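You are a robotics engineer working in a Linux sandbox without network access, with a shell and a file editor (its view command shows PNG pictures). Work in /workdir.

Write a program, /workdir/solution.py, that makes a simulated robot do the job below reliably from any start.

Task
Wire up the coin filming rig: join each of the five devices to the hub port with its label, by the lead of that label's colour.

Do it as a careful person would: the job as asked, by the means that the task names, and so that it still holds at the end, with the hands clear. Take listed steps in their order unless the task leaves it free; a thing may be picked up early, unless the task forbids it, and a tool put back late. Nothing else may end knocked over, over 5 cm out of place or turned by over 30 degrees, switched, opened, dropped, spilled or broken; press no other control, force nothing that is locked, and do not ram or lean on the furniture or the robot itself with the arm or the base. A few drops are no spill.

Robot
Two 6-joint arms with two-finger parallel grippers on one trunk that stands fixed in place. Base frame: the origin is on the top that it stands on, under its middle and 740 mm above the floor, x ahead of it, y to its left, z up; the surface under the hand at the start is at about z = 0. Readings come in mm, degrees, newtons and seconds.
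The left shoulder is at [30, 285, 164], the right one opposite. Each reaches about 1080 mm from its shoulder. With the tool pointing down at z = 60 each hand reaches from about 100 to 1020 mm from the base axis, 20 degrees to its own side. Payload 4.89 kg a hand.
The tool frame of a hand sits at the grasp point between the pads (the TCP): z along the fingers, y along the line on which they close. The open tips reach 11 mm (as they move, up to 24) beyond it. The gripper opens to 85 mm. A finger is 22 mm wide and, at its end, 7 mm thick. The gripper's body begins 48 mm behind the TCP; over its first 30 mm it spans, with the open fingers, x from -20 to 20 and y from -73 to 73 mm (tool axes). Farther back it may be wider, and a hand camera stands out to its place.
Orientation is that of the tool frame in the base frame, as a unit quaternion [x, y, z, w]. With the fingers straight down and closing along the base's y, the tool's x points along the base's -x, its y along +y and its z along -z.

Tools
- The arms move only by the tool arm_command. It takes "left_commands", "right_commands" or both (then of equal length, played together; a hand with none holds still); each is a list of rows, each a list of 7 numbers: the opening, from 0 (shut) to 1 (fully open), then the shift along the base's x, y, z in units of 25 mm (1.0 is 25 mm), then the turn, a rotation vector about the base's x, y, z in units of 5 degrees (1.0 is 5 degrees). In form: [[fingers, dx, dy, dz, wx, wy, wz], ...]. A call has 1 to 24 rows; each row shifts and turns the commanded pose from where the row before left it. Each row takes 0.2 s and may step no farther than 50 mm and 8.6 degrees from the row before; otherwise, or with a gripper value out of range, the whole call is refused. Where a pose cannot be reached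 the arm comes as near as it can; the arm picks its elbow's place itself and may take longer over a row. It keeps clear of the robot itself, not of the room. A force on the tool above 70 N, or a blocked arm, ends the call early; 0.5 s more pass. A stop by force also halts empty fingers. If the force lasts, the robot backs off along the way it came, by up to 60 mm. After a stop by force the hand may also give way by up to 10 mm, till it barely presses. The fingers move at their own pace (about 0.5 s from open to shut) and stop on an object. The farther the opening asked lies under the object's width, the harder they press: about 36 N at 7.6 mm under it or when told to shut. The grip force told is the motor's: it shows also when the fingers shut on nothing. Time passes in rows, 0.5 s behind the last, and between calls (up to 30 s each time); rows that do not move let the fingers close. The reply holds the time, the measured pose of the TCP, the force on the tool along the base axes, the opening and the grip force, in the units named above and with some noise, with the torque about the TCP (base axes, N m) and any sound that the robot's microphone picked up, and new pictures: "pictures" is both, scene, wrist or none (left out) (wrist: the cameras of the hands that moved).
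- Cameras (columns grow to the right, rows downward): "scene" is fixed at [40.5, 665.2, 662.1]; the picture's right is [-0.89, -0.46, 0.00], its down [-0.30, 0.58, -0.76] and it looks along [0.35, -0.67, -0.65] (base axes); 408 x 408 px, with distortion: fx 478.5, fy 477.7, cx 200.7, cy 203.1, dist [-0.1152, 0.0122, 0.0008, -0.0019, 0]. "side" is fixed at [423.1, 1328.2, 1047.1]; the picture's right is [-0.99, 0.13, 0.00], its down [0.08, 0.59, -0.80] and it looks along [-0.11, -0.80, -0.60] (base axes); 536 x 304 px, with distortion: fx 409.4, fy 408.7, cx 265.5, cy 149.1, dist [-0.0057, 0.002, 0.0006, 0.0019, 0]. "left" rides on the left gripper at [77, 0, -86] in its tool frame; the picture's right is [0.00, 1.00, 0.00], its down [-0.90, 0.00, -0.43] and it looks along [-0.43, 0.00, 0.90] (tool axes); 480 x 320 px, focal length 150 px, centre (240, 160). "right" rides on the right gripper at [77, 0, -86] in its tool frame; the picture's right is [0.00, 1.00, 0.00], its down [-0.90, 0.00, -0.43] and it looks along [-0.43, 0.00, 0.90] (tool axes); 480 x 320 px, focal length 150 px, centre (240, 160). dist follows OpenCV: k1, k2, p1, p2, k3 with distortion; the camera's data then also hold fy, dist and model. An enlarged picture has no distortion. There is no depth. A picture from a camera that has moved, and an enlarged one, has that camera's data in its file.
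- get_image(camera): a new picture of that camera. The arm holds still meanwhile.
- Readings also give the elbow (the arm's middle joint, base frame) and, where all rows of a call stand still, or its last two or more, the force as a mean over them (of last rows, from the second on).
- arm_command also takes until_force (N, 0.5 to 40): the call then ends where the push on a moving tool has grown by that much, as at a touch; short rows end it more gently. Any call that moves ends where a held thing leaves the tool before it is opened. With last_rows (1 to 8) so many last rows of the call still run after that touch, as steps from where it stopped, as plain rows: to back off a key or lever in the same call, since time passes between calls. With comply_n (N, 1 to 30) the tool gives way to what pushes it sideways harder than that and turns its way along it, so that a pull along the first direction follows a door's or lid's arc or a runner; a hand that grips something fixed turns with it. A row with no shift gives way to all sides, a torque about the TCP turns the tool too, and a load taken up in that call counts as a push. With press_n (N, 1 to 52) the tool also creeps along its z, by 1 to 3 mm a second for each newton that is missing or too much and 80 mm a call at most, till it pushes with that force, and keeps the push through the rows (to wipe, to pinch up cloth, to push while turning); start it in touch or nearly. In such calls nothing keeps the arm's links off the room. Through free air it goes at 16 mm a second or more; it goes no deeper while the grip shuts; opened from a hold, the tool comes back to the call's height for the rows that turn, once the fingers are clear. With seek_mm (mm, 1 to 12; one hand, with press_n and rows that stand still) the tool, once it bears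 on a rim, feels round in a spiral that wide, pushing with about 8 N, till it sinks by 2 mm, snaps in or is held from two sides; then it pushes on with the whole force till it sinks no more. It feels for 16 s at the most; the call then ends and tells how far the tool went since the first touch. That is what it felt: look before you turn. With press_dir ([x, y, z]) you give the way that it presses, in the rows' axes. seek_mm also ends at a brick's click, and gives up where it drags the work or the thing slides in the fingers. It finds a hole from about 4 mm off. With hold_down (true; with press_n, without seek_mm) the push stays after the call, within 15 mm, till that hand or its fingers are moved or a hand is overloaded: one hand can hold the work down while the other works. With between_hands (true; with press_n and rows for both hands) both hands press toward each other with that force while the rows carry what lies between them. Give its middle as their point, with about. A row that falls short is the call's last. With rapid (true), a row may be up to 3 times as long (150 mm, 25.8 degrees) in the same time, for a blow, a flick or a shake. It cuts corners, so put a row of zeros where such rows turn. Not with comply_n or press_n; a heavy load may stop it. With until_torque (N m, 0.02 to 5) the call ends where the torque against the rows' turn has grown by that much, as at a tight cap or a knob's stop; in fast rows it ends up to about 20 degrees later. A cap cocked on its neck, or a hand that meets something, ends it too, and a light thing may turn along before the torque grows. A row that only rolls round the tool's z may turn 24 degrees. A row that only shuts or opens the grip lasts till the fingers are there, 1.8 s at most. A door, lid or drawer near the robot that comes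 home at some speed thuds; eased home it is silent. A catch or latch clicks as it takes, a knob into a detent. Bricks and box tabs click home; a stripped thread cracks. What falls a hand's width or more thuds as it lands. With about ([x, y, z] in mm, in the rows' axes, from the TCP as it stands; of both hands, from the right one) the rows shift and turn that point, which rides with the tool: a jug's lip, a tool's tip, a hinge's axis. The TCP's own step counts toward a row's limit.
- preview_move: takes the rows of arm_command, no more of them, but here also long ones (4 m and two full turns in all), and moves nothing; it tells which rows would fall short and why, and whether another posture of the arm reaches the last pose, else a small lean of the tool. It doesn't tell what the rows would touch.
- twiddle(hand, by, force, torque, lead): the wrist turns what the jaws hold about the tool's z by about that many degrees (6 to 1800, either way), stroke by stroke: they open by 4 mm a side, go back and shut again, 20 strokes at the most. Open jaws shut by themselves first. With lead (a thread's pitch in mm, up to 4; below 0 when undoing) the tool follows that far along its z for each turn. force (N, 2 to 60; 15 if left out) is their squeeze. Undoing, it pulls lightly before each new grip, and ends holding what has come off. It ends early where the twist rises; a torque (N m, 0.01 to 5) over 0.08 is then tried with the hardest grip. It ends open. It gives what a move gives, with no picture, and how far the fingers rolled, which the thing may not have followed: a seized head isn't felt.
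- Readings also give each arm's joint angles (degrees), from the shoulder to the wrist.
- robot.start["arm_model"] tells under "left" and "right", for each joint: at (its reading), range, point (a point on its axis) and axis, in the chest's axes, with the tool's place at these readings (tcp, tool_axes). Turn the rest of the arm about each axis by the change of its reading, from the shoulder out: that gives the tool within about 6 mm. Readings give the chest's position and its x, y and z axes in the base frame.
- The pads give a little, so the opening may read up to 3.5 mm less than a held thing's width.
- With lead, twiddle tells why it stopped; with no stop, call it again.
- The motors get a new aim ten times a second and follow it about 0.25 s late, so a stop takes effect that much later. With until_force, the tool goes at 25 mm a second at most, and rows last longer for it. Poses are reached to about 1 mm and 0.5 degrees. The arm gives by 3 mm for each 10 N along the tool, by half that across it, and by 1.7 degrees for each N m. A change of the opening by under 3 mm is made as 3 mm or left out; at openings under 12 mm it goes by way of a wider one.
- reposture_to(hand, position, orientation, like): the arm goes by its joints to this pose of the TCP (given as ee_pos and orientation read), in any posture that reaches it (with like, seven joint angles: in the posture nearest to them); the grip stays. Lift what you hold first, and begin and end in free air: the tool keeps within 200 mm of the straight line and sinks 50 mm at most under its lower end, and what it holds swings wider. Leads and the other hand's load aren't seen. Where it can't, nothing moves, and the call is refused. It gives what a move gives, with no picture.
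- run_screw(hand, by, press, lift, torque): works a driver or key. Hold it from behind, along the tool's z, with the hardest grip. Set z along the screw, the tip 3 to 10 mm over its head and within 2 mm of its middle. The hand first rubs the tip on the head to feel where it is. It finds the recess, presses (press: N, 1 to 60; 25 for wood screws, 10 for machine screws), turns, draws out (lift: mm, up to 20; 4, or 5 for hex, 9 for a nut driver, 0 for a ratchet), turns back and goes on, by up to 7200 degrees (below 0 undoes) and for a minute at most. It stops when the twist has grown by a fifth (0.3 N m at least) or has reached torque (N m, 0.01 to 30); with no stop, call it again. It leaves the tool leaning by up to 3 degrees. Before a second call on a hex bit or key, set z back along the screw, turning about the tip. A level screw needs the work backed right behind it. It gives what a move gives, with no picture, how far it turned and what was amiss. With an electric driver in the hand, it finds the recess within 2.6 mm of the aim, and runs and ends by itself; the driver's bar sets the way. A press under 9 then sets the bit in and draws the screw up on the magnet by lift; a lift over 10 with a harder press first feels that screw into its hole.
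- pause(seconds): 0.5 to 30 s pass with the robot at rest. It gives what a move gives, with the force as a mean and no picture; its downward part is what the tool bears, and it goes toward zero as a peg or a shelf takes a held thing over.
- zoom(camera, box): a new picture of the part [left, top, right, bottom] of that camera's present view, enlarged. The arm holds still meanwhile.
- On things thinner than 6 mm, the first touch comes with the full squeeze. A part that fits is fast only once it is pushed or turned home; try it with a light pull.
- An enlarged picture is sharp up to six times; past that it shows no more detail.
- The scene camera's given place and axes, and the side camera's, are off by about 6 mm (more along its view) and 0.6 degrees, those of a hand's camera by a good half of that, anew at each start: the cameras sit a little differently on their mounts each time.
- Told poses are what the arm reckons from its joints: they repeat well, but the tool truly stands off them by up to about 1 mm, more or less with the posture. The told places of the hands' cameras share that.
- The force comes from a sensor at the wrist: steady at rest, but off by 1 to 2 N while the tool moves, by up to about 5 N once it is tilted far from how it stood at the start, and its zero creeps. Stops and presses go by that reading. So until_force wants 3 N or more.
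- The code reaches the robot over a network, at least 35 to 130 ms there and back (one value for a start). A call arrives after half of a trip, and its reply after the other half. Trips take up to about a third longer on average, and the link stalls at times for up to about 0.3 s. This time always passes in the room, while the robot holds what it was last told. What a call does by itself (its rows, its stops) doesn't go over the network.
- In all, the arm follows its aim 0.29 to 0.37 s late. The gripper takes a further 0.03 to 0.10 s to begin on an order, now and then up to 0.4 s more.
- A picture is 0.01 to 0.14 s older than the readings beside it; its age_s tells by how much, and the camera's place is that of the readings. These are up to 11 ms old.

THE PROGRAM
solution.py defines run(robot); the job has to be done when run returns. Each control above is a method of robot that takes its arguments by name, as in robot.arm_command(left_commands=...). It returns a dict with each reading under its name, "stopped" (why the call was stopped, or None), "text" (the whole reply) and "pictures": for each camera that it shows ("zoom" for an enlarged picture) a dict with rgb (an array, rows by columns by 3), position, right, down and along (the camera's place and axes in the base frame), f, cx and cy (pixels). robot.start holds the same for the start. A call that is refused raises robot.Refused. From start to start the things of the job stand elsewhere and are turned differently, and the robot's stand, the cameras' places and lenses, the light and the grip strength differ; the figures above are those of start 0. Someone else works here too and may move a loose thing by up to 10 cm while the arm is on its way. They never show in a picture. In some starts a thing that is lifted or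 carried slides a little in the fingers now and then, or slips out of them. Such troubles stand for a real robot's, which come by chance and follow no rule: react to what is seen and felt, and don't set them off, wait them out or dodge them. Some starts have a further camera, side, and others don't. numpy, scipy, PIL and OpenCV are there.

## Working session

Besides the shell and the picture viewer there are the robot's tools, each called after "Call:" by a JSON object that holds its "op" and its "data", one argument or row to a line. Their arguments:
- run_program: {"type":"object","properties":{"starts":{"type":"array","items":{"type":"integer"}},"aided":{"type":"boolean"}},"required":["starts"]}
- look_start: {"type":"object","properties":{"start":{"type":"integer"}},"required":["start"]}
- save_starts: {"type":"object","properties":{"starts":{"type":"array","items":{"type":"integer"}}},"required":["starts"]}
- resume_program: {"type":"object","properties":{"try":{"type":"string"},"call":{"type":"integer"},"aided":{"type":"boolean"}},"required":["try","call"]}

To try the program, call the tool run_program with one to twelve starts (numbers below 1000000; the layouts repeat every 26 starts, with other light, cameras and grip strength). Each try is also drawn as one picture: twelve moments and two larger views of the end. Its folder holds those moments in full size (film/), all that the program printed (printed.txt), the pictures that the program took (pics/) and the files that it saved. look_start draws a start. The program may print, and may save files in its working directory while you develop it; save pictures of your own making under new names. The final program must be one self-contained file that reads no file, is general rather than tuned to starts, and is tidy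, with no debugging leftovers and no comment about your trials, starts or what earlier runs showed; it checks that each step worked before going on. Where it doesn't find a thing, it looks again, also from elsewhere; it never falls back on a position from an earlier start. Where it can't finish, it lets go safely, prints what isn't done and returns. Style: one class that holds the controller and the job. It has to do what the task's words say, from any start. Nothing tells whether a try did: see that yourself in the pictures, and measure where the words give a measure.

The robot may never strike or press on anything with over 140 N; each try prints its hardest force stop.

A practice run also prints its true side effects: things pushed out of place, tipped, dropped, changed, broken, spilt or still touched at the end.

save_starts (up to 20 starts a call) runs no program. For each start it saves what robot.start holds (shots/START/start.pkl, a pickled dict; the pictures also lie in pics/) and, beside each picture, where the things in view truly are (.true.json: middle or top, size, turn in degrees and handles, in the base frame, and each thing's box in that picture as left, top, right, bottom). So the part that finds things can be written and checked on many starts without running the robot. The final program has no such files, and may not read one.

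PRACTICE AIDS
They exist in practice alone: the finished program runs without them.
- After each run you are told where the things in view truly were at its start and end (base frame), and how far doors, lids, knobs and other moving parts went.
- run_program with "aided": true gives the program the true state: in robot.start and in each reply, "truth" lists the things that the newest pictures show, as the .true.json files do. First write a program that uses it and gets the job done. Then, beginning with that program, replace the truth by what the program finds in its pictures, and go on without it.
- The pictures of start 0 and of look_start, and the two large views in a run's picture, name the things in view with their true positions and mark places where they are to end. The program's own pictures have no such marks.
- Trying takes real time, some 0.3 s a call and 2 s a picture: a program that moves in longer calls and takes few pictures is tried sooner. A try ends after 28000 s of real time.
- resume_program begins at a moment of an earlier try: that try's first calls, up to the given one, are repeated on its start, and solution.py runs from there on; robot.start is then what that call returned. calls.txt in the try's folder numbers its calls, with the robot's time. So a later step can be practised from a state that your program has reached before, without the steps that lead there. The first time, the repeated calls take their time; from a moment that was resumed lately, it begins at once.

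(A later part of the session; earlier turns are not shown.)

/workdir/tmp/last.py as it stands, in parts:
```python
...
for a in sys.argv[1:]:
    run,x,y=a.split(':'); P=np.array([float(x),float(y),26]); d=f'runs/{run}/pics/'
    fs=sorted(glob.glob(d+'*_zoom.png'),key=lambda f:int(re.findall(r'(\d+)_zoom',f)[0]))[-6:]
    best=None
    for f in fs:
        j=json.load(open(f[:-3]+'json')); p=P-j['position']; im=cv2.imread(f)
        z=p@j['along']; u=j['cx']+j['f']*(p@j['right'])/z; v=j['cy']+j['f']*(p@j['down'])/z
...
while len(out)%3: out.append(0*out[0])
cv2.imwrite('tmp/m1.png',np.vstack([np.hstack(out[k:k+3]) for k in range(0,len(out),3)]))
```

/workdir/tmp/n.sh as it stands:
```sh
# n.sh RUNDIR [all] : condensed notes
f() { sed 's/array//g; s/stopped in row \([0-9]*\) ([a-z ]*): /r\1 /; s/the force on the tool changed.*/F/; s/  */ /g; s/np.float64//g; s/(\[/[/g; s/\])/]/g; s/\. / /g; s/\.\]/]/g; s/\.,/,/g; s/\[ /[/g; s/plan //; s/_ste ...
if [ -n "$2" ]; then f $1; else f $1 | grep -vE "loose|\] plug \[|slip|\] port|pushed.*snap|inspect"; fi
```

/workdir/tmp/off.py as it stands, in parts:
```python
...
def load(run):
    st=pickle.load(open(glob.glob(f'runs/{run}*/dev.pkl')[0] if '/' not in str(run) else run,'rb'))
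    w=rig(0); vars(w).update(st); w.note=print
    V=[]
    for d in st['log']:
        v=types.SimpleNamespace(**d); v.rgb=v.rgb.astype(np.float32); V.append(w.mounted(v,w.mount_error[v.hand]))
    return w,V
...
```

```bash
cd /workdir && for r in 044_start324 040_start272; do sh tmp/n.sh $r | grep -B2 "(None" | cut -c1-130; done; cat > tmp/ports.py <<'EOF'
import glob,json,re,cv2,sys,numpy as np
out=[]
for a in sys.argv[1:]:
    run,x,y=a.split(':'); P=np.array([float(x),float(y),36]); d=f'runs/{run}/pics/'
    for f in sorted(glob.glob(d+'*_zoom.png'),key=lambda f:int(re.findall(r'(\d+)_zoom',f)[0])):
        j=json.load(open(f[:-3]+'json')); p=P-j['position']
        if j['position'][2]>230: continue
        im=cv2.imread(f); z=p@j['along']; u=j['cx']+j['f']*(p@j['right'])/z; v=j['cy']+j['f']*(p@j['down'])/z
        if z>0 and abs(u-im.shape[1]/2)+abs(v-im.shape[0]/2)<50 and im.shape[1]*z/j['f']<130:
            cv2.putText(im,f.split('/')[-1],(5,20),0,.6,(0,255,0),2); out.append(cv2.resize(im,(480,320)))
out=out[:9]
while len(out)%3: out.append(0*out[0])
cv2.imwrite('tmp/m1.png',np.vstack([np.hstack(out[k:k+3]) for k in range(0,len(out),3)]))
EOF
python3 tmp/ports.py 045_start337:415:36 042_start313:365:320
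```

```text
[454] plug yellow yellow [109 231 104] 2.16 0.0 (12 right [0 0 -25] [290 -20] [109 231 104] [386 320 0])
[472] held 12.0 [2.49 0 -1.02 0 0 24.93]
[492] SETBACK the right arm was stopped on its way (None)
[528] plug yellow yellow [106 237 102] 2.18 0.0 (12 right [0 0 -25] [290 -20] [106 237 102] [387 320 0])
[546] held 12.0 [2.09 0 -2.06 -0 0 25.33]
[563] SETBACK the right arm was stopped on its way (None)
--
[651] SETBACK the yellow plug is not as it was seen
[670] plug yellow hub [267 -233 -11] 2.31 0.04 (12 left [0 0 -15] [290 20] [267 -233 -11] [387 36 0])
[679] SETBACK the left arm was stopped on its way (None)
[468] plug yellow hub [161 190 79] 2.4 0.0 (12 left [0 0 -15] [270 -286] [161 190 79] [387 36 1])
[514] plug yellow yellow [111 210 110] 2.07 0.0 (12 right [0 0 -25] [290 -20] [111 210 110] [387 320 1])
[552] SETBACK the right arm was stopped on its way (None)
--
[601] pushed [-0.15 0.08 0.5 -0.15 -0.26 2.12] [-0.5 -0.4 2.2]
[615] plug yellow yellow [112 210 110] 2.07 0.0 (12 right [0 0 -25] [290 -20] [112 210 110] [387 319 1])
[652] SETBACK the right arm was stopped on its way (None)
```

View /workdir/tmp/m1.png

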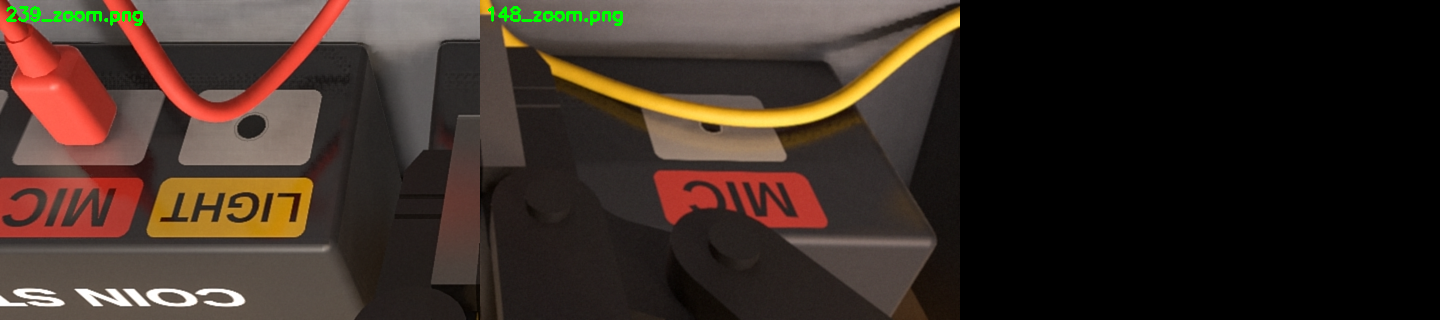

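```bash
cd /workdir; wc -l src/*.py; cat src/a_head.py; cat src/b_geom.py
```

```text
   80 src/a_head.py
  149 src/b_geom.py
  126 src/b_move.py
  333 src/c_vision.py
  182 src/d_survey.py
  229 src/e_plan.py
  345 src/f_work.py
 1444 total
"""Wire up the coin filming rig.

Each of the five leads goes from the hub port with its colour to the device with the same label.
Everything is found with the hand cameras. Lengths are in mm, angles in degrees, forces in N.

A pose is [x, y, z, yaw, roll, pitch]. A plug's pose is that of the middle of its housing, a
box's that of the middle of its front at port height; their x axis is the way a plug goes in.
A hand's pose is that of the point between its fingertips; with no roll and pitch the fingers
point straight down, and its camera rides behind it.
"""
from types import SimpleNamespace

import cv2
import numpy as np
from scipy import ndimage
from scipy.optimize import least_squares
from scipy.spatial.distance import cdist
from scipy.spatial.transform import Rotation

HANDS = ("left", "right")
OTHER = {"left": "right", "right": "left"}
SIDE = {"left": 1, "right": -1}
DOWN = np.diag([-1.0, 1.0, -1.0])       # tool axes of a hand with no yaw, roll or pitch
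FINGERTIP = 23.6                        # beyond the TCP, with the fingers nearly shut
BENCH = (480, 620)                      # how far ahead and to each side leads are looked for

# Plugs: housing width, rounding of its edges, length of the metal tip.
PLUGS = {"yellow": (12, 3.0, 10), "red": (12, 3.0, 14), "blue": (17, 1.3, 9),
         "white": (20, 1.3, 9), "green": (16, 1.3, 13)}
COLOURS = tuple(PLUGS)
HOUSING_LENGTH, HOUSING_HEIGHT = 26, 12
CORD, LEAD = 5, 480                     # thickness and length of a lead
PITCHES = (-25, -20, -15, -11, -8, -6, -4, -2, 0)      # of a hand that takes a plug to its port
HANDLE_PITCHES = (-35, -20, -10, 0, 10, 20, 35)        # of a hand that only moves a plug or a lead
CEILING = 140                           # how high a lead is carried at most
FINGER_GAP = 3.5                        # between a housing and each open finger
HUES = {"yellow": 48, "red": 5, "blue": 213, "green": 122}
HUE_SPREAD = {"yellow": 17, "red": 17, "blue": 35, "green": 40}
LEAST_RELIEF = {"yellow": 0.14, "red": 0.2, "blue": 0.15, "white": 0.17, "green": 0.12}

# How far a plug's pose may be off a guess: along, across, up, yaw, roll, pitch.
LYING = np.array([5, 5, 0.3, 15, 1, 1])
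LOOSE = np.array([5, 5, 2, 15, 8, 5])
TILTED = np.array([6, 6, 4, 20, 15, 15])
HELD = np.array([3, 0.3, 2, 0.7, 1, 4])
SEATED = np.array([5, 2, 0.1, 4, 1, 1])

# Boxes: name, half the width, usual distance along the row from the hub, and the block that holds
# what stands on it (from and to behind the front, half the width, from and to what height).
BOXES = {"yellow": ("ring light", 45, 360, (57, 84, 52, 60, 252)),
         "red": ("microphone", 40, 260, (48, 90, 20, 60, 193)),
         "blue": ("microscope", 43, 160, (22, 98, 20, 60, 211)),
         "hub": ("hub", 100, 0, (55, 95, 90, 60, 70)),
         "white": ("monitor", 65, -190, (62, 92, 74, 60, 182)),
         "green": ("video camera", 45, -330, (20, 98, 35, 178, 221))}
BOX_DEPTH, BOX_HEIGHT = 100, 60
PORT_HEIGHT, PORT_PITCH = 26, 38
PLATE, LABEL, LABEL_RISE = (30, 20.4), (34, 14), 20.4

# The room: walls, from the front of the row at the hub, and the camera mast between the arms.
BACK_WALL, SIDE_WALL = 310, -590
MAST_FOOT, MAST = ([-150, -45, 0], [55, 45, 110]), ([-250, -30, 0], [10, 30, 1000])
MARGIN, LEAST_ROOM = 18, 5              # what an arm keeps from everything: on its way, at work

# The arms: foot of the left one, height of the shoulder, lengths of the links, sideways offset of
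# the wrist, and the limits of the joints from the foot out.
FOOT, SHOULDER = np.array([60.0, 420.0, 0.0]), 164
UPPER_ARM, FOREARM, WRIST_LINK, HAND_LENGTH, WRIST_OFFSET = 425, 392, 100, 242, 134
JOINT_LIMITS = np.array([[-165, 165], [-90, 107], [12, 156], [-60, 265], [12, 165], [-172, 172]])
FOLD = 117.3                            # the elbow folds by this and a third of the next joint at most

# Balls that cover a hand, in the tool frame: x, y, z, radius. The first four are the fingers.
HAND_BALLS = np.array([
    [0, -13, 12, 11], [0, 13, 12, 11], [0, -17, -8, 13], [0, 17, -8, 13],
    [0, -34, -27, 12], [0, 34, -27, 12], [0, -44, -47, 12], [0, 44, -47, 12],
    [0, -52, -68, 14], [0, 52, -68, 14], [0, 0, -36, 19], [0, 0, -62, 30],
    [0, 0, -105, 41], [0, 0, -135, 39], [0, 0, -165, 39], [0, 0, -195, 42],
    [80, -14, -98, 24], [80, 14, -98, 24], [50, 0, -125, 25], [-44, 0, -93, 12], [-44, 0, -110, 12]])


class Wiring:
    """The controller of both arms and the job that they do."""

    def __init__(self, robot):
        self.robot = robot
        self.state = robot.start
        self.heard, self.in_doubt, self.idle = "", False, 0
        self.boxes, self.slots = {}, {}
        self.calibrated, self.filled, self.ajar = set(), set(), set()
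        self.misses, self.pressed, self.random = [], [], np.random.default_rng(0)
        self.bench = np.array([365.0, 60.0])
        self.pose = {hand: self.measured(hand) for hand in HANDS}
        self.opening = {hand: 85.0 for hand in HANDS}
        self.mount_error = {hand: np.zeros(6) for hand in HANDS}
        self.mount_place, self.mount_axes = {}, {}
        for hand in HANDS:
            picture = robot.start["pictures"][hand]
            axes = np.array([picture["right"], picture["down"], picture["along"]], float)
            tool = Rotation.from_quat(self.state[hand + "_orientation"]).as_matrix()
            self.mount_place[hand] = axes @ np.subtract(picture["position"], self.state[hand + "_ee_pos"])
            self.mount_axes[hand] = axes @ tool

    # ------------------------------------------------------------------ poses

    @staticmethod
    def shift(x=0.0, y=0.0, z=0.0, yaw=0.0, roll=0.0, pitch=0.0):
        return np.array([x, y, z, yaw, roll, pitch], float)

    @staticmethod
    def axes(pose):
        angles = np.array(pose, float)[..., 3:]
        turns = Rotation.from_euler("ZXY", angles.reshape(-1, 3), degrees=True)
        return turns.as_matrix().reshape(*angles.shape, 3)

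    @staticmethod
    def as_pose(point, axes, yaw_near=0.0):
        turns = Rotation.from_matrix(axes.reshape(-1, 3, 3))
        angles = turns.as_euler("ZXY", degrees=True).reshape(axes.shape[:-1])
        angles[..., 0] += 360 * np.round((yaw_near - angles[..., 0]) / 360)
        return np.concatenate([point, angles], -1)

    def place(self, points, pose):
        """Points given in the frame of a pose, in the base frame."""
        return np.asarray(points, float) @ self.axes(pose).T + np.asarray(pose, float)[:3]

    def beside(self, pose, offset):
        """The pose that has this offset, itself a pose, in the frame of another."""
        pose, offset, axes = np.asarray(pose), np.asarray(offset), self.axes(pose)
        return self.as_pose(pose[..., :3] + (axes @ offset[..., :3, None])[..., 0],
                            axes @ self.axes(offset), pose[..., 3] + offset[..., 3])

    def offset(self, pose, other):
        """Another pose in the frame of this one."""
        axes = self.axes(pose)
        return self.as_pose(np.subtract(other[:3], pose[:3]) @ axes, axes.T @ self.axes(other))

    def tool(self, poses):
        """The TCP and the tool axes of hand poses."""
        axes = self.axes(poses) @ DOWN
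        return np.asarray(poses, float)[..., :3] - FINGERTIP * axes[..., 2], axes

    def measured(self, hand, yaw_near=0.0):
        axes = Rotation.from_quat(self.state[hand + "_orientation"]).as_matrix()
        return self.as_pose(self.state[hand + "_ee_pos"] + FINGERTIP * axes[:, 2], axes @ DOWN, yaw_near)

    # ------------------------------------------------------------------ keeping clear

    def arm(self, hand, poses):
        """For hand poses: balls that cover the arm, their radii, and its joint angles.

        The right arm is the mirror image of the left. The angles are NaN out of reach.
        """
        mirror = np.array([1, SIDE[hand], 1])
        tcp, axes = self.tool(np.atleast_2d(poses) * [*mirror, SIDE[hand], SIDE[hand], 1])
        up, shoulder = np.array([0.0, 0.0, 1.0]), FOOT + [0, 0, SHOULDER]
        wrist = tcp - HAND_LENGTH * axes[..., 2]
        with np.errstate(invalid="ignore", divide="ignore"):
            x, y, z = (wrist - shoulder).T
            radius = np.sqrt(x ** 2 + y ** 2 - WRIST_OFFSET ** 2)
            pan = np.arctan2(y, x) + np.arctan2(WRIST_OFFSET, radius)
            out = np.c_[np.cos(pan), np.sin(pan), 0 * pan]
            across = np.cross(up, out)
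            bend = np.arccos(-np.sum(axes[..., 2] * across, 1))
            link = np.cross(axes[..., 2], across) / np.sin(bend)[:, None]
            slope = np.arctan2(np.sum(link * out, 1), link[:, 2])
            radius, z = radius - WRIST_LINK * np.sin(slope), z - WRIST_LINK * np.cos(slope)
            elbow = np.arccos((radius ** 2 + z ** 2 - UPPER_ARM ** 2 - FOREARM ** 2)
                              / (2 * UPPER_ARM * FOREARM))
            lift = np.arctan2(radius, z) - np.arctan2(FOREARM * np.sin(elbow),
                                                      UPPER_ARM + FOREARM * np.cos(elbow))
        spin = np.arctan2(-np.sum(link * axes[..., 1], 1), -np.sum(link * axes[..., 0], 1))
        joints = np.degrees(np.c_[-pan, lift, elbow, lift + elbow + np.pi / 2 - slope, bend, spin])
        top = shoulder + UPPER_ARM * (np.sin(lift)[:, None] * out + np.cos(lift)[:, None] * up)
        knee = wrist - WRIST_LINK * link
        tubes = [(FOOT + 60 * up + 0 * out, shoulder + 0 * out, 2, 70),
                 (shoulder - 70 * across, shoulder - 145 * across, 2, 66),
                 (shoulder - 138 * across, top - 138 * across, 9, 56),
                 (top - 145 * across, top, 3, 66),
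                 (top - 7 * across, knee + 127 * across, 9, 46),
                 (knee + 145 * across, knee - 15 * across, 4, 47),
                 (knee, wrist + 15 * link, 3, 47),
                 (wrist, wrist - 15 * axes[..., 2], 2, 47)]
        balls = [tcp[:, None] + np.einsum("nij,kj->nki", axes, HAND_BALLS[:, :3])]
        balls += [np.linspace(a, b, count, axis=1) for a, b, count, _ in tubes]
        radii = np.concatenate([HAND_BALLS[:, 3]] + [[size] * count for _, _, count, size in tubes])
        return np.concatenate(balls, 1) * mirror, radii, joints

    def clearance(self, hand, poses, other, touching=None, slid=0.0):
        """How far the arm keeps from everything at each pose, with the other hand at its own pose.

        Several poses of the other hand give a row for each. The fingers may touch the bench, and
        the box named by touching, which is taken to have slid back by so much. A degree to a
        joint's limit counts as 3 mm, out of reach as -100.
        """
        balls, radii, joints = self.arm(hand, poses)
        play = np.c_[joints - JOINT_LIMITS[:, 0], JOINT_LIMITS[:, 1] - joints,
                     FOLD + joints[:, 3] / 3 - joints[:, 2]].min(1)
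        unwound = np.abs(joints[:, 5] - joints[:, 0] - SIDE[hand] * np.atleast_2d(poses)[:, 3]) < 150
        allowed = unwound & (play > 0)
        balls = balls[allowed]
        x, y, z = np.moveaxis(balls, 2, 0)
        hand_part, foot = slice(len(HAND_BALLS)), slice(len(HAND_BALLS), len(HAND_BALLS) + 2)
        lowest = z + 5
        lowest[:, :4] = lowest[:, foot] = 1000
        gaps = [lowest, self.bench[0] + BACK_WALL - x, y - self.bench[1] - SIDE_WALL]

        def block(local, low, high):
            return np.linalg.norm(local - np.clip(local, low, high), axis=2)

        for name, box in self.boxes.items():
            _, half, _, (front, back, top_half, bottom, top) = BOXES[name]
            local = (balls - [*box[:2], 0]) @ self.axes(box) - [slid * (name == touching), 0, 0]
            low = block(local, [0, -half, 0], [BOX_DEPTH, half, BOX_HEIGHT])
            low[:, :4] += 30 * (name == touching)
            gaps += [low, block(local, [front, -top_half, bottom], [back, top_half, top])]
        gaps += [block(balls, *MAST_FOOT), block(balls, *MAST)]
        own = slice(foot.start, foot.start + 13)
        inner = np.linalg.norm(balls[:, hand_part, None] - balls[:, None, own], axis=3) - radii[own]
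        gaps = np.min(gaps, 0)
        gaps[:, hand_part] = np.minimum(gaps[:, hand_part], inner.min(2))
        others, sizes, _ = self.arm(OTHER[hand], other)
        sizes += 10
        sizes[own] += 14
        rooms = np.full((len(others), len(allowed)), -100.0)
        for room, centres in zip(rooms, others):
            apart = (cdist(balls.reshape(-1, 3), centres) - sizes).min(1).reshape(gaps.shape)
            room[allowed] = np.minimum((np.minimum(gaps, apart) - radii).min(1), 2 + 3 * play[allowed])
        return rooms if np.ndim(other) > 1 else rooms[0]
```

```bash
cd /workdir; cat src/b_move.py
```

```text
    def way(self, poses, step=25.0, turn=7.0):
        """Poses at even steps along the straight pieces between these."""
        way = [np.asarray(poses[0], float)]
        for a, b in zip(poses, poses[1:]):
            (tcp_a, tcp_b), (axes_a, axes_b) = self.tool([a, b])
            angle = max(np.degrees(Rotation.from_matrix(axes_b @ axes_a.T).magnitude()),
                        np.linalg.norm(np.subtract(b, a)[3:]))
            count = int(np.ceil(max(np.linalg.norm(tcp_b - tcp_a) / step, angle / turn, 1)))
            way += list(np.linspace(a, b, count + 1)[1:])
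        return np.array(way)

    def route(self, hand, start, goal, other, ceiling=400, margin=MARGIN, rounds=1):
        """Waypoints from start to goal that keep the arm clear, or None."""
        ends = self.clearance(hand, [start, goal], other)
        if ends[1] < 0:
            return None

        def is_clear(*poses):
            way = self.way(poses)
            wanted = np.minimum.reduce([
                np.full(len(way), margin),
                ends[0] - 2 + 0.1 * np.linalg.norm(way[:, :3] - start[:3], axis=1),
                ends[1] - 2 + 0.1 * np.linalg.norm(way[:, :3] - goal[:3], axis=1)])
            return (self.clearance(hand, way, other) >= wanted).all()

        if is_clear(start, goal):
            return [goal]
        # Two trees of clear ways grow through random stops, from the start and from the goal.
        random, trees = np.random.default_rng(0), ([[start]], [[goal]])
        for _ in range(rounds):
            stops = start + random.uniform(size=(200, 6)) * (goal - start)
            stops += random.uniform(size=(200, 1)) * random.normal(0, [100, 100, 0, 20, 0, 5], (200, 6))
            stops[:, 2] = random.uniform(60, ceiling, 200)
            stops = stops[self.clearance(hand, stops, other) > margin]
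            for stop in stops[np.argsort(cdist(stops, [start, goal]).sum(1))]:
                ways = []
                for tree in trees:
                    nearest = sorted(tree[1:], key=lambda way: np.linalg.norm(way[-1] - stop))[:2]
                    way = next((way for way in tree[:1] + nearest if is_clear(way[-1], stop)), None)
                    if way:
                        ways.append(way)
                        tree.append(way + [stop])
                if len(ways) == 2:
                    return ways[0][1:] + [stop] + ways[1][::-1]
        return None

    # ------------------------------------------------------------------ moving

    def play(self, ways, **options):
        """Send each hand along its poses, one to a row. Gives False if that ended early."""
        length = max(map(len, ways.values()))
        for first in range(0, length, 24):
            commands = {}
            for hand, way in ways.items():
                way = [self.pose[hand]] + [way[min(k, len(way) - 1)]
                                           for k in range(first, min(first + 24, length))]
                tcp, axes = self.tool(way)
                turns = Rotation.from_matrix(axes[1:] @ axes[:-1].transpose(0, 2, 1))
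                commands[hand + "_commands"] = np.c_[
                    np.full(len(way) - 1, self.opening[hand] / 85), np.diff(tcp, axis=0) / 25,
                    turns.as_rotvec(degrees=True) / 5].tolist()
                self.pose[hand] = np.array(way[-1], float)
            self.state = self.robot.arm_command(**commands, pictures="none", **options)
            self.heard += str(self.state.get("heard", ""))
            short = any("out of reach" in key for key in self.state)
            if self.state["stopped"] or short or "press_n" in options:
                for hand in ways:
                    self.pose[hand] = self.measured(hand, self.pose[hand][3])
                return False
        return True

    def eased(self, hand, points, step):
        """Rows through these waypoints that slow down at each."""
        rows, last = [], self.pose[hand]
        for point in points:
            if np.abs(point - last).max() > 0.01:
                way = self.way([last, point], step)
                rows += [*way[1:-1], 0.7 * point + 0.3 * way[-2], point]
            last = point
        return rows + [last]

    def move(self, hand, *points, step=40.0, **options):
        """Move a hand through free air, straight from waypoint to waypoint."""
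        if not self.play({hand: self.eased(hand, points, step)}, **options):
            raise RuntimeError(f"the {hand} arm was stopped on its way ({self.state['stopped']})")

    def travel(self, hand, goal, ceiling=400, **options):
        """Move a hand to a pose by a way that is clear."""
        if np.abs(goal - self.pose[hand]).max() < 0.1:
            return
        for margin, rounds in ((MARGIN, 1), (10, 1), (LEAST_ROOM, 4), (0, 8)):
            points = self.route(hand, self.pose[hand], goal, self.pose[OTHER[hand]], ceiling, margin, rounds)
            if points is not None:
                return self.move(hand, *points, **options)
        raise RuntimeError(f"the {hand} arm has no clear way")

    def settle(self, hand, goal):
        """Move a hand to a pose nearby and take out what it then still stands off."""
        self.move(hand, goal, step=15.0)
        error = goal - self.measured(hand, goal[3])
        if np.abs(error[:3]).max() > 0.25:
            self.move(hand, self.pose[hand] + np.clip(error, -2, 2))

    def grip(self, hand, opening):
        """Set the fingers and give the opening that they reach."""
        self.opening[hand] = opening
        self.play({hand: [self.pose[hand]] * 3})
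        return self.state[hand + "_opening"]

    def move_both(self, goals):
        """Move both hands straight, each within its own half of the bench."""
        if not self.play({hand: self.eased(hand, goals[hand], 40.0) for hand in goals}):
            raise RuntimeError(f"an arm was stopped on its way ({self.state['stopped']})")

    @staticmethod
    def home(hand, pitch=0.0):
        """The pose from which a hand looks over its half of the bench."""
        return np.array([270 - 1.5 * pitch, 286 * SIDE[hand], 246, 0, 0, pitch])

    @staticmethod
    def parking(hand):
        """Poses in which a hand is out of the other one's way."""
        return np.array([[x, y * SIDE[hand], z, 0, 0, 0] for x, y, z
                         in ((270, 286, 246), (380, 340, 340), (560, 300, 400), (290, -20, 440))], float)
```

```bash
cd /workdir; cat src/f_work.py
```

```text
    # ------------------------------------------------------------------ handling a plug

    def roomiest(self, hand, poses):
        """The first of these poses that leaves the arm good room, else the one that leaves most."""
        return poses[np.argmax(np.minimum(self.clearance(hand, poses, self.pose[OTHER[hand]]), MARGIN))]

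    def raised(self, hand, pose, height):
        """A pose up to this much higher, as far as that leaves the arm room."""
        return self.roomiest(hand, pose + np.outer([1, 0.5, 0], self.shift(z=height)))

    def grip_pose(self, step, pose):
        """The hand pose that takes what lies at this pose, following its tilt as far as the arm can."""
        for share in (1, 0.5, 0):
            goal = self.beside(pose * [1, 1, 1, 1, share, share], step.grasp)
            goal[2] = max(goal[2], self.lowest(step.width, goal))
            if self.clearance(step.hand, goal, step.park, step.name)[0] >= 0:
                return goal
        raise RuntimeError(f"the {step.colour} lead lies out of reach")

    def fit_tilted(self, views, step, pose, quality):
        """Given a poor fit of a plug, a clearly better one with its tail held up by its lead, if there is one."""
        if quality > 0.8:
            return pose, quality
        tilts = np.outer(np.linspace(8, 50, 40), self.shift(z=0.2, pitch=1))
        guesses = step.pose + tilts + self.random.normal(0, [5, 6, 0, 18, 0, 0], tilts.shape)
        best = max((self.fit_plug(views, step.colour, guess, TILTED, (5, 3, 2, 1.2, 0.8)) for guess in guesses),
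                   key=lambda fit: fit[1])
        self.note("tilted", quality, *best)
        return best if best[1] > max(quality + 0.15, 0.7) else (pose, quality)

    def measure_plug(self, step):
        """Bring the hand over a plug, looking at it from two places on the way.

        A twisted lead may hold a flat plug on its edge. The hand meets that roll part way, and
        the closing fingers take out the rest.
        """
        hand, colour, level = step.hand, step.colour, step.pose[2]
        follow = np.array([1, 1, 1, 1, 0.45 * (step.width > HOUSING_HEIGHT), 1])

        def laid(pose):
            return self.fit_plug(views, colour, np.r_[pose[:2], level, pose[3], 0, 0], LYING)

        hovers = [self.beside(step.pose, step.grasp + self.shift(x, side * y, 55, pitch=pitch))
                  for y in (70, 45, 20) for x, pitch in ((0, 5), (20, 10), (-20, 0)) for side in (-1, 1)]
        self.travel(hand, self.roomiest(hand, hovers))
        views = [self.look(hand, step.pose, 90)]
        guesses = self.beside(step.pose, [self.shift(x, y) for x in (0, -6, 6) for y in (0, -6, 6)])
        pose, quality = max((laid(self.fit_plug(views, colour, guess, LOOSE)[0]) for guess in guesses),
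                            key=lambda fit: fit[1] - 0.01 * self.unlikeness(fit[0], step.pose))
        if quality < 0.5:
            pose, quality = self.fit_tilted(views, step, pose, quality)
        if quality > 0.3:
            self.travel(hand, self.grip_pose(step, pose * follow) + self.shift(z=25))
            views.append(self.look(hand, pose, 70))
            pose, quality = self.fit_tilted(views, step, *self.fit_plug(views, colour, pose, LOOSE))
            self.note("loose", pose, quality)
            if pose[2] < level + 1.3 and (np.abs(pose[4:]) < 4).all():
                pose, quality = laid(pose)
        if quality < 0.6:
            self.note("lost", pose, quality)
            raise RuntimeError(f"the {colour} plug is not as it was seen")
        step.pose = pose * follow
        self.note("plug", step.pose, quality)

    def measure_lead(self, step):
        """Bring the hand over a stretch of lead and look where exactly that lies."""
        self.travel(step.hand, self.beside(step.pose, step.grasp) + self.shift(z=45))
        view = self.look(step.hand, step.pose, 130)
        image = cv2.GaussianBlur(self.likeness(view.rgb, step.colour), (0, 0), 2) / LEAST_RELIEF[step.colour]
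        offsets = np.array([self.shift(y=y, yaw=yaw) for y in range(-14, 15) for yaw in (0, -12, 12, -24, 24)])
        options, strips = self.beside(step.pose, offsets), np.mgrid[-12:13:3, -6:7:6, -3:-2].T[0]
        level = self.sample(image, self.project(view, np.array([self.place(strips, pose) for pose in options])))
        ridge = np.nan_to_num(level[:, 1] - level[:, ::2].max(1))
        shares = np.clip(ridge, 0, 1).mean(1)
        best = np.argmax(shares + 0.1 * np.clip(ridge, 0, 3).mean(1) - 0.01 * np.abs(offsets[:, 1]))
        if shares[best] < 0.5:
            raise RuntimeError(f"the {step.colour} lead is not as it was seen")
        step.pose = options[best]

    def take(self, step):
        """Close the fingers on a plug's housing or on a lead; above other leads, if some lie there."""
        hand, width = step.hand, step.width
        self.travel(OTHER[hand], step.park)
        self.opening[hand] = wide = max(width, 9) + 2 * FINGER_GAP
        (self.measure_plug if width > CORD else self.measure_lead)(step)
        goal = self.grip_pose(step, step.pose)
        self.settle(hand, goal + self.shift(z=14))
        if not self.play({hand: self.eased(hand, [self.pose[hand] - self.shift(z=14)], 4)}, until_force=6):
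            self.note("blocked", self.measured(hand)[2] - goal[2])
            if self.pose[hand][2] > goal[2] + CORD + 0.5:
                raise RuntimeError(f"something lies beside the {step.colour} lead")
            self.move(hand, self.pose[hand] + self.shift(z=0.7))
        if self.grip(hand, 0) > width + 2 and width > CORD:
            self.note("pinched", self.state[hand + "_opening"])
            self.grip(hand, wide)
            self.move(hand, goal + self.shift(z=CORD - 0.5))
            self.grip(hand, 0)
        if not -3.5 < self.state[hand + "_opening"] - width < 2:
            self.note("opening", self.state[hand + "_opening"])
            raise RuntimeError(f"the fingers have not closed on the {step.colour} lead as they should")
        step.held = self.offset(self.measured(hand, goal[3]), step.pose) * [1, 0, 1, 0, 0, 1]
        self.note("held", self.state[hand + "_opening"], step.held)

    def lay_down(self, step, pose):
        """Carry what the hand holds to a pose on the bench."""
        goal = self.beside(pose, step.grasp)
        self.carry(step.hand, goal + self.shift(z=25))
        self.play({step.hand: self.eased(step.hand, [goal + self.shift(z=1)], 5)}, until_force=6)

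    def lay_aside(self, step):
        """Move a plug or a lead to a handier place. The pull may drag a box along."""
        self.in_doubt = True
        self.take(step)
        self.move(step.hand, self.pose[step.hand] + self.shift(z=25), step=15.0, until_force=6)
        self.lay_down(step, step.goal - self.shift(z=25))
        self.misses.append((step.colour, step.pose))
        self.let_go(step)

    def ends_in_hand(self, step):
        """How far the hand's camera sees the two ends of the held housing from where they should be."""
        expected = self.beside(self.measured(step.hand), step.held)
        view = self.look(step.hand, expected, 70)
        pose, _ = self.fit_plug([view], step.colour, expected, HELD)
        ends = np.array([[HOUSING_LENGTH, 0, HOUSING_HEIGHT]]) * [[0.5], [-0.5]]
        rows = [self.project(view, self.place(ends, plug))[:, 1] for plug in (pose, expected)]
        return np.subtract(*rows) * self.pixel_size(view, expected[:3])

    def before_port(self, step, gap, side=0.0, rise=0.0):
        """The hand pose that holds the plug's tip this far in front of its port."""
        plug = self.beside(self.seat(step.colour, step.name), self.shift(-gap - PLUGS[step.colour][2], side, rise))
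        return self.beside(plug, self.offset(step.held, np.zeros(6)))

    def carry(self, hand, goal):
        """Carry a plug low over the bench, stopping if its lead catches."""
        self.travel(hand, goal, ceiling=CEILING, step=25.0, until_force=6)

    def measure_port(self, step):
        """Carry the plug to where the camera sees past it to the port, and measure the port."""
        hand, near = step.hand, np.sign(self.pose[step.hand][1] - self.port(step.colour, step.name)[1]) or 1
        for sides in ((near, -near), (-near, near)):
            stands = [self.before_port(step, gap, side * 68, 38) * [1, 1, 1, 1, 1, lean]
                      for lean, gap in ((1, 25), (1, 12), (0.5, 12), (0, 12), (1, 50)) for side in sides]
            stand = self.roomiest(hand, stands)
            self.carry(hand, self.raised(hand, stand, 30))
            self.move(hand, stand, step=15.0, until_force=6)
            port = self.port(step.colour, step.name)
            view = self.look(hand, port[:3] + [0, 0, 10], 110)
            pose, quality, _ = self.fit_ports(view, port, [0])
            if quality < 0.75:
                ports = [port for port in self.spot_ports(view) if port[1] == step.colour]
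                quality, _, pose = max(ports, key=lambda port: port[0], default=(0, None, None))
            if quality > 0.7:
                self.note("port", pose[:4], self.offset(port, pose)[[0, 1, 3]], quality)
                self.move_box(step.colour, step.name, pose)
                return
        raise RuntimeError(f"the {step.colour} port of the {BOXES[step.name][0]} is not where it was")

    def move_box(self, colour, name, port):
        """Take note that a port of a box now has this pose."""
        self.boxes[name] = self.beside(port, self.offset(self.port(colour, name), self.boxes[name]))

    def push(self, step, slowly=False, **options):
        """Push the plug along its port, and tell if it snapped in. Its box may slide back to the rail."""
        hand, port, before = step.hand, self.port(step.colour, step.name), len(self.heard)
        far = 17 if slowly else self.to_rail(step.colour, step.name) + PLUGS[step.colour][2] + 25
        goal = self.pose[hand] + far * self.shift(*self.axes(port)[:, 0])
        for _ in range(4):
            rows = self.way([self.pose[hand], goal], 0.75 if slowly else 3.0)[1:]
            self.play({hand: rows}, until_force=35 if slowly else 30, **options)
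            if "limit" not in str(self.state["stopped"]):
                break
        self.note("pushed", self.offset(self.seat(step.colour, step.name), self.beside(self.measured(hand), step.held)), self.heard[before:], self.state[hand + "_wrist_force"])
        return "snap" in self.heard[before:].rpartition("pop")[2]

    def is_entered(self, step):
        """Whether the plug's tip is in the port; it then can't be lowered."""
        hand = step.hand
        self.move(hand, self.pose[hand] - self.shift(*self.axes(self.port(step.colour, step.name))[:, 0]))
        start = self.pose[hand]
        entered = not self.play({hand: self.way([start, start - self.shift(z=5)], 0.5)[1:]}, until_force=5)
        self.note("entered", entered, self.measured(hand)[2] - start[2], self.state[hand + "_wrist_force"])
        self.move(hand, self.pose[hand] + self.shift(z=0.5) if entered else start)
        return entered

    def plug_in(self, step):
        """Take a plug to its port and push it home, trying a little lower and higher if need be."""
        hand, colour, name = step.hand, step.colour, step.name
        self.take(step)
        first = self.ends_in_hand(step)
        self.move(hand, self.raised(hand, self.pose[hand] + self.shift(z=45), 35), step=15.0, until_force=6)
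        for rise in np.copysign(1.5, first.sum()) * np.array([0, -1, 1]):
            self.measure_port(step)
            ends = self.ends_in_hand(step)
            self.note("slip", ends - first, first)
            if np.minimum(np.abs(ends - first), np.abs(ends)).max() > (1.3 if rise else 2.2):
                raise RuntimeError(f"the {colour} plug has slid in the fingers")
            self.move(hand, self.before_port(step, 5, rise=30), self.before_port(step, 5, rise=rise),
                      step=20.0, until_force=6)
            self.settle(hand, self.before_port(step, 3, rise=rise))
            snapped = self.push(step)
            entered = snapped or self.is_entered(step)
            if snapped or (entered and (self.push(step, True) or self.push(step, True, comply_n=4))):
                return self.leave_in_port(step)
            self.move(hand, self.before_port(step, 5, rise=rise), step=10.0)
            if entered and self.is_entered(step):
                # The plug is stuck and its box has come along: put that back, to be pressed again.
                self.note("stuck")
                self.push(step)
                self.in_doubt = True
                return self.leave_in_port(step)
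            self.move(hand, self.before_port(step, 5, rise=30), step=10.0)
            if entered:
                break
        raise RuntimeError(f"the {colour} plug does not go into the {BOXES[name][0]}")

    def leave_in_port(self, step):
        """Let go of a plug that has been pushed home, and take note of where its box has slid."""
        port = self.port(step.colour, step.name)
        slid = self.offset(self.seat(step.colour, step.name), self.beside(self.measured(step.hand), step.held))
        back = max(min(slid[0], self.to_rail(step.colour, step.name)) - 1, 0)
        self.move_box(step.colour, step.name, self.beside(port, self.shift(back, slid[1])))
        self.filled.add((step.colour, step.name))
        self.let_go(step)

    def press_again(self, step):
        """Take a plug that stands out of its port or askew, straighten it and push it home."""
        self.pressed.append((step.colour, step.name))
        self.in_doubt = True
        self.take(step)
        straight = self.before_port(step, 2 - PLUGS[step.colour][2])
        self.play({step.hand: self.way([self.pose[step.hand], straight], 1.0, 2.0)[1:]}, until_force=15)
        if not self.push(step):
            self.push(step, True)
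        self.leave_in_port(step)

    def let_go(self, step):
        """Open the fingers a little and draw the hand up."""
        step.held = None
        self.grip(step.hand, max(step.width, self.state[step.hand + "_opening"], 10) + 2 * FINGER_GAP)
        here, other = self.pose[step.hand], self.pose[OTHER[step.hand]]
        ahead = self.shift(*self.axes(here * [0, 0, 0, 1, 0, 0])[:, 0])
        ways = [[here + first * ahead, here + last * ahead + self.shift(z=50)]
                for first, last in ((0, 0), (-8, -8), (-16, -16), (0, 15), (-16, -30))]
        rooms = [self.clearance(step.hand, self.way([here, *way], 5)[-9:], other).min() for way in ways]
        self.move(step.hand, *ways[np.argmax(np.minimum(rooms, 12))], step=15.0)

    def put_back(self, step):
        """After a setback, lay a plug that is still held back where it lay, and let go."""
        hand = step.hand
        if step.held is not None and self.state[hand + "_opening"] > 1.5:
            try:
                self.lay_down(step, step.pose)
            except RuntimeError:
                self.play({hand: self.eased(hand, [np.r_[self.pose[hand][:2], 8, self.pose[hand][3:]]], 5)},
                          until_force=6)
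        if step.held is not None or self.pose[hand][2] < 25:
            self.let_go(step)

    # ------------------------------------------------------------------ the job

    def prepare(self):
        """Raise the hands, find the boxes and calibrate both cameras on the hub."""
        self.move_both({hand: [self.shift(*self.pose[hand][:2], max(self.pose[hand][2], 320)),
                               self.home(hand) + self.shift(z=70)] for hand in HANDS})
        self.find_boxes()
        for hand in HANDS:
            any(self.calibrate(hand, rise) for rise in (0, 20, 45))
            self.travel(hand, self.home(hand))
        self.find_boxes()
        self.note({k[0]: v[[0, 1, 3]].round().astype(int).tolist() for k, v in self.boxes.items()}, self.bench, self.calibrated)

    def next_step(self):
        """Take stock and say what to do next; None if nothing is to be seen that can be done."""
        self.go_home()
        if self.in_doubt or "pop" in self.heard or not any(map(self.free_ports, COLOURS)):
            self.inspect()
            self.go_home()
        step = next(filter(None, (self.press_step(*port) for port in sorted(self.ajar)
                                  if self.pressed.count(port) < 5)), None)
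        if step or not any(map(self.free_ports, COLOURS)):
            return step
        charts = [self.look_round(hand) for hand in HANDS]
        plugs = self.loose_plugs(charts)
        begun = {colour for colour in COLOURS if len(self.free_ports(colour)) == 1}
        if begun <= {plug.colour for plug in plugs if self.misses_near(plug.colour, plug.pose) < 3}:
            step = self.choose(plugs)
        if step is None:
            charts += [self.look_from_elsewhere(hand) for hand in HANDS]
            step = self.choose(self.loose_plugs(charts) + self.loose_ends(charts))
        return step

    def undone(self):
        """The ports that have no plug home in them."""
        return [(colour, name) for colour in COLOURS for name in (colour, "hub")
                if (colour, name) not in self.filled - self.ajar]

    def attempt(self, action, *arguments):
        """Do something, and tell whether it went without a setback."""
        try:
            action(*arguments)
        except (RuntimeError, ValueError, self.robot.Refused) as setback:
            self.note("SETBACK", setback)
            print(f"Setback: {setback}.")
            self.in_doubt = True
            return False
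        return True

    def rise(self):
        """Open the fingers and draw each hand straight up."""
        for hand in HANDS:
            self.grip(hand, max(self.state[hand + "_opening"], 27))
            if self.pose[hand][2] < 200:
                self.move(hand, self.pose[hand] + self.shift(z=40), step=15.0, until_force=15)

    def clear_hands(self):
        """Bring both hands up and away from the rig."""
        for _ in range(3):
            if self.attempt(self.go_home):
                return
            self.attempt(self.rise)

    def advance(self):
        """Take the next step; after a setback, put down what is held."""
        step = self.next_step()
        if step:
            self.idle = 0
            if not self.attempt(step.action, step):
                self.misses.append((step.colour, step.pose))
                self.put_back(step)

    def work(self):
        """Do the job, and say what is left of it."""
        if any(self.attempt(self.prepare) for _ in range(3)):
            self.in_doubt = False
            for _ in range(80):
                self.idle += 1
                if not self.attempt(self.advance):
                    self.clear_hands()
                if self.idle >= (4 if self.undone() or self.in_doubt else 1):
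                    break
        self.clear_hands()
        self.note("filled", 10 - len(self.undone()))
        for colour, name in self.undone():
            print(f"Not done: the {colour} lead is not home in the {BOXES[name][0]}.")
```

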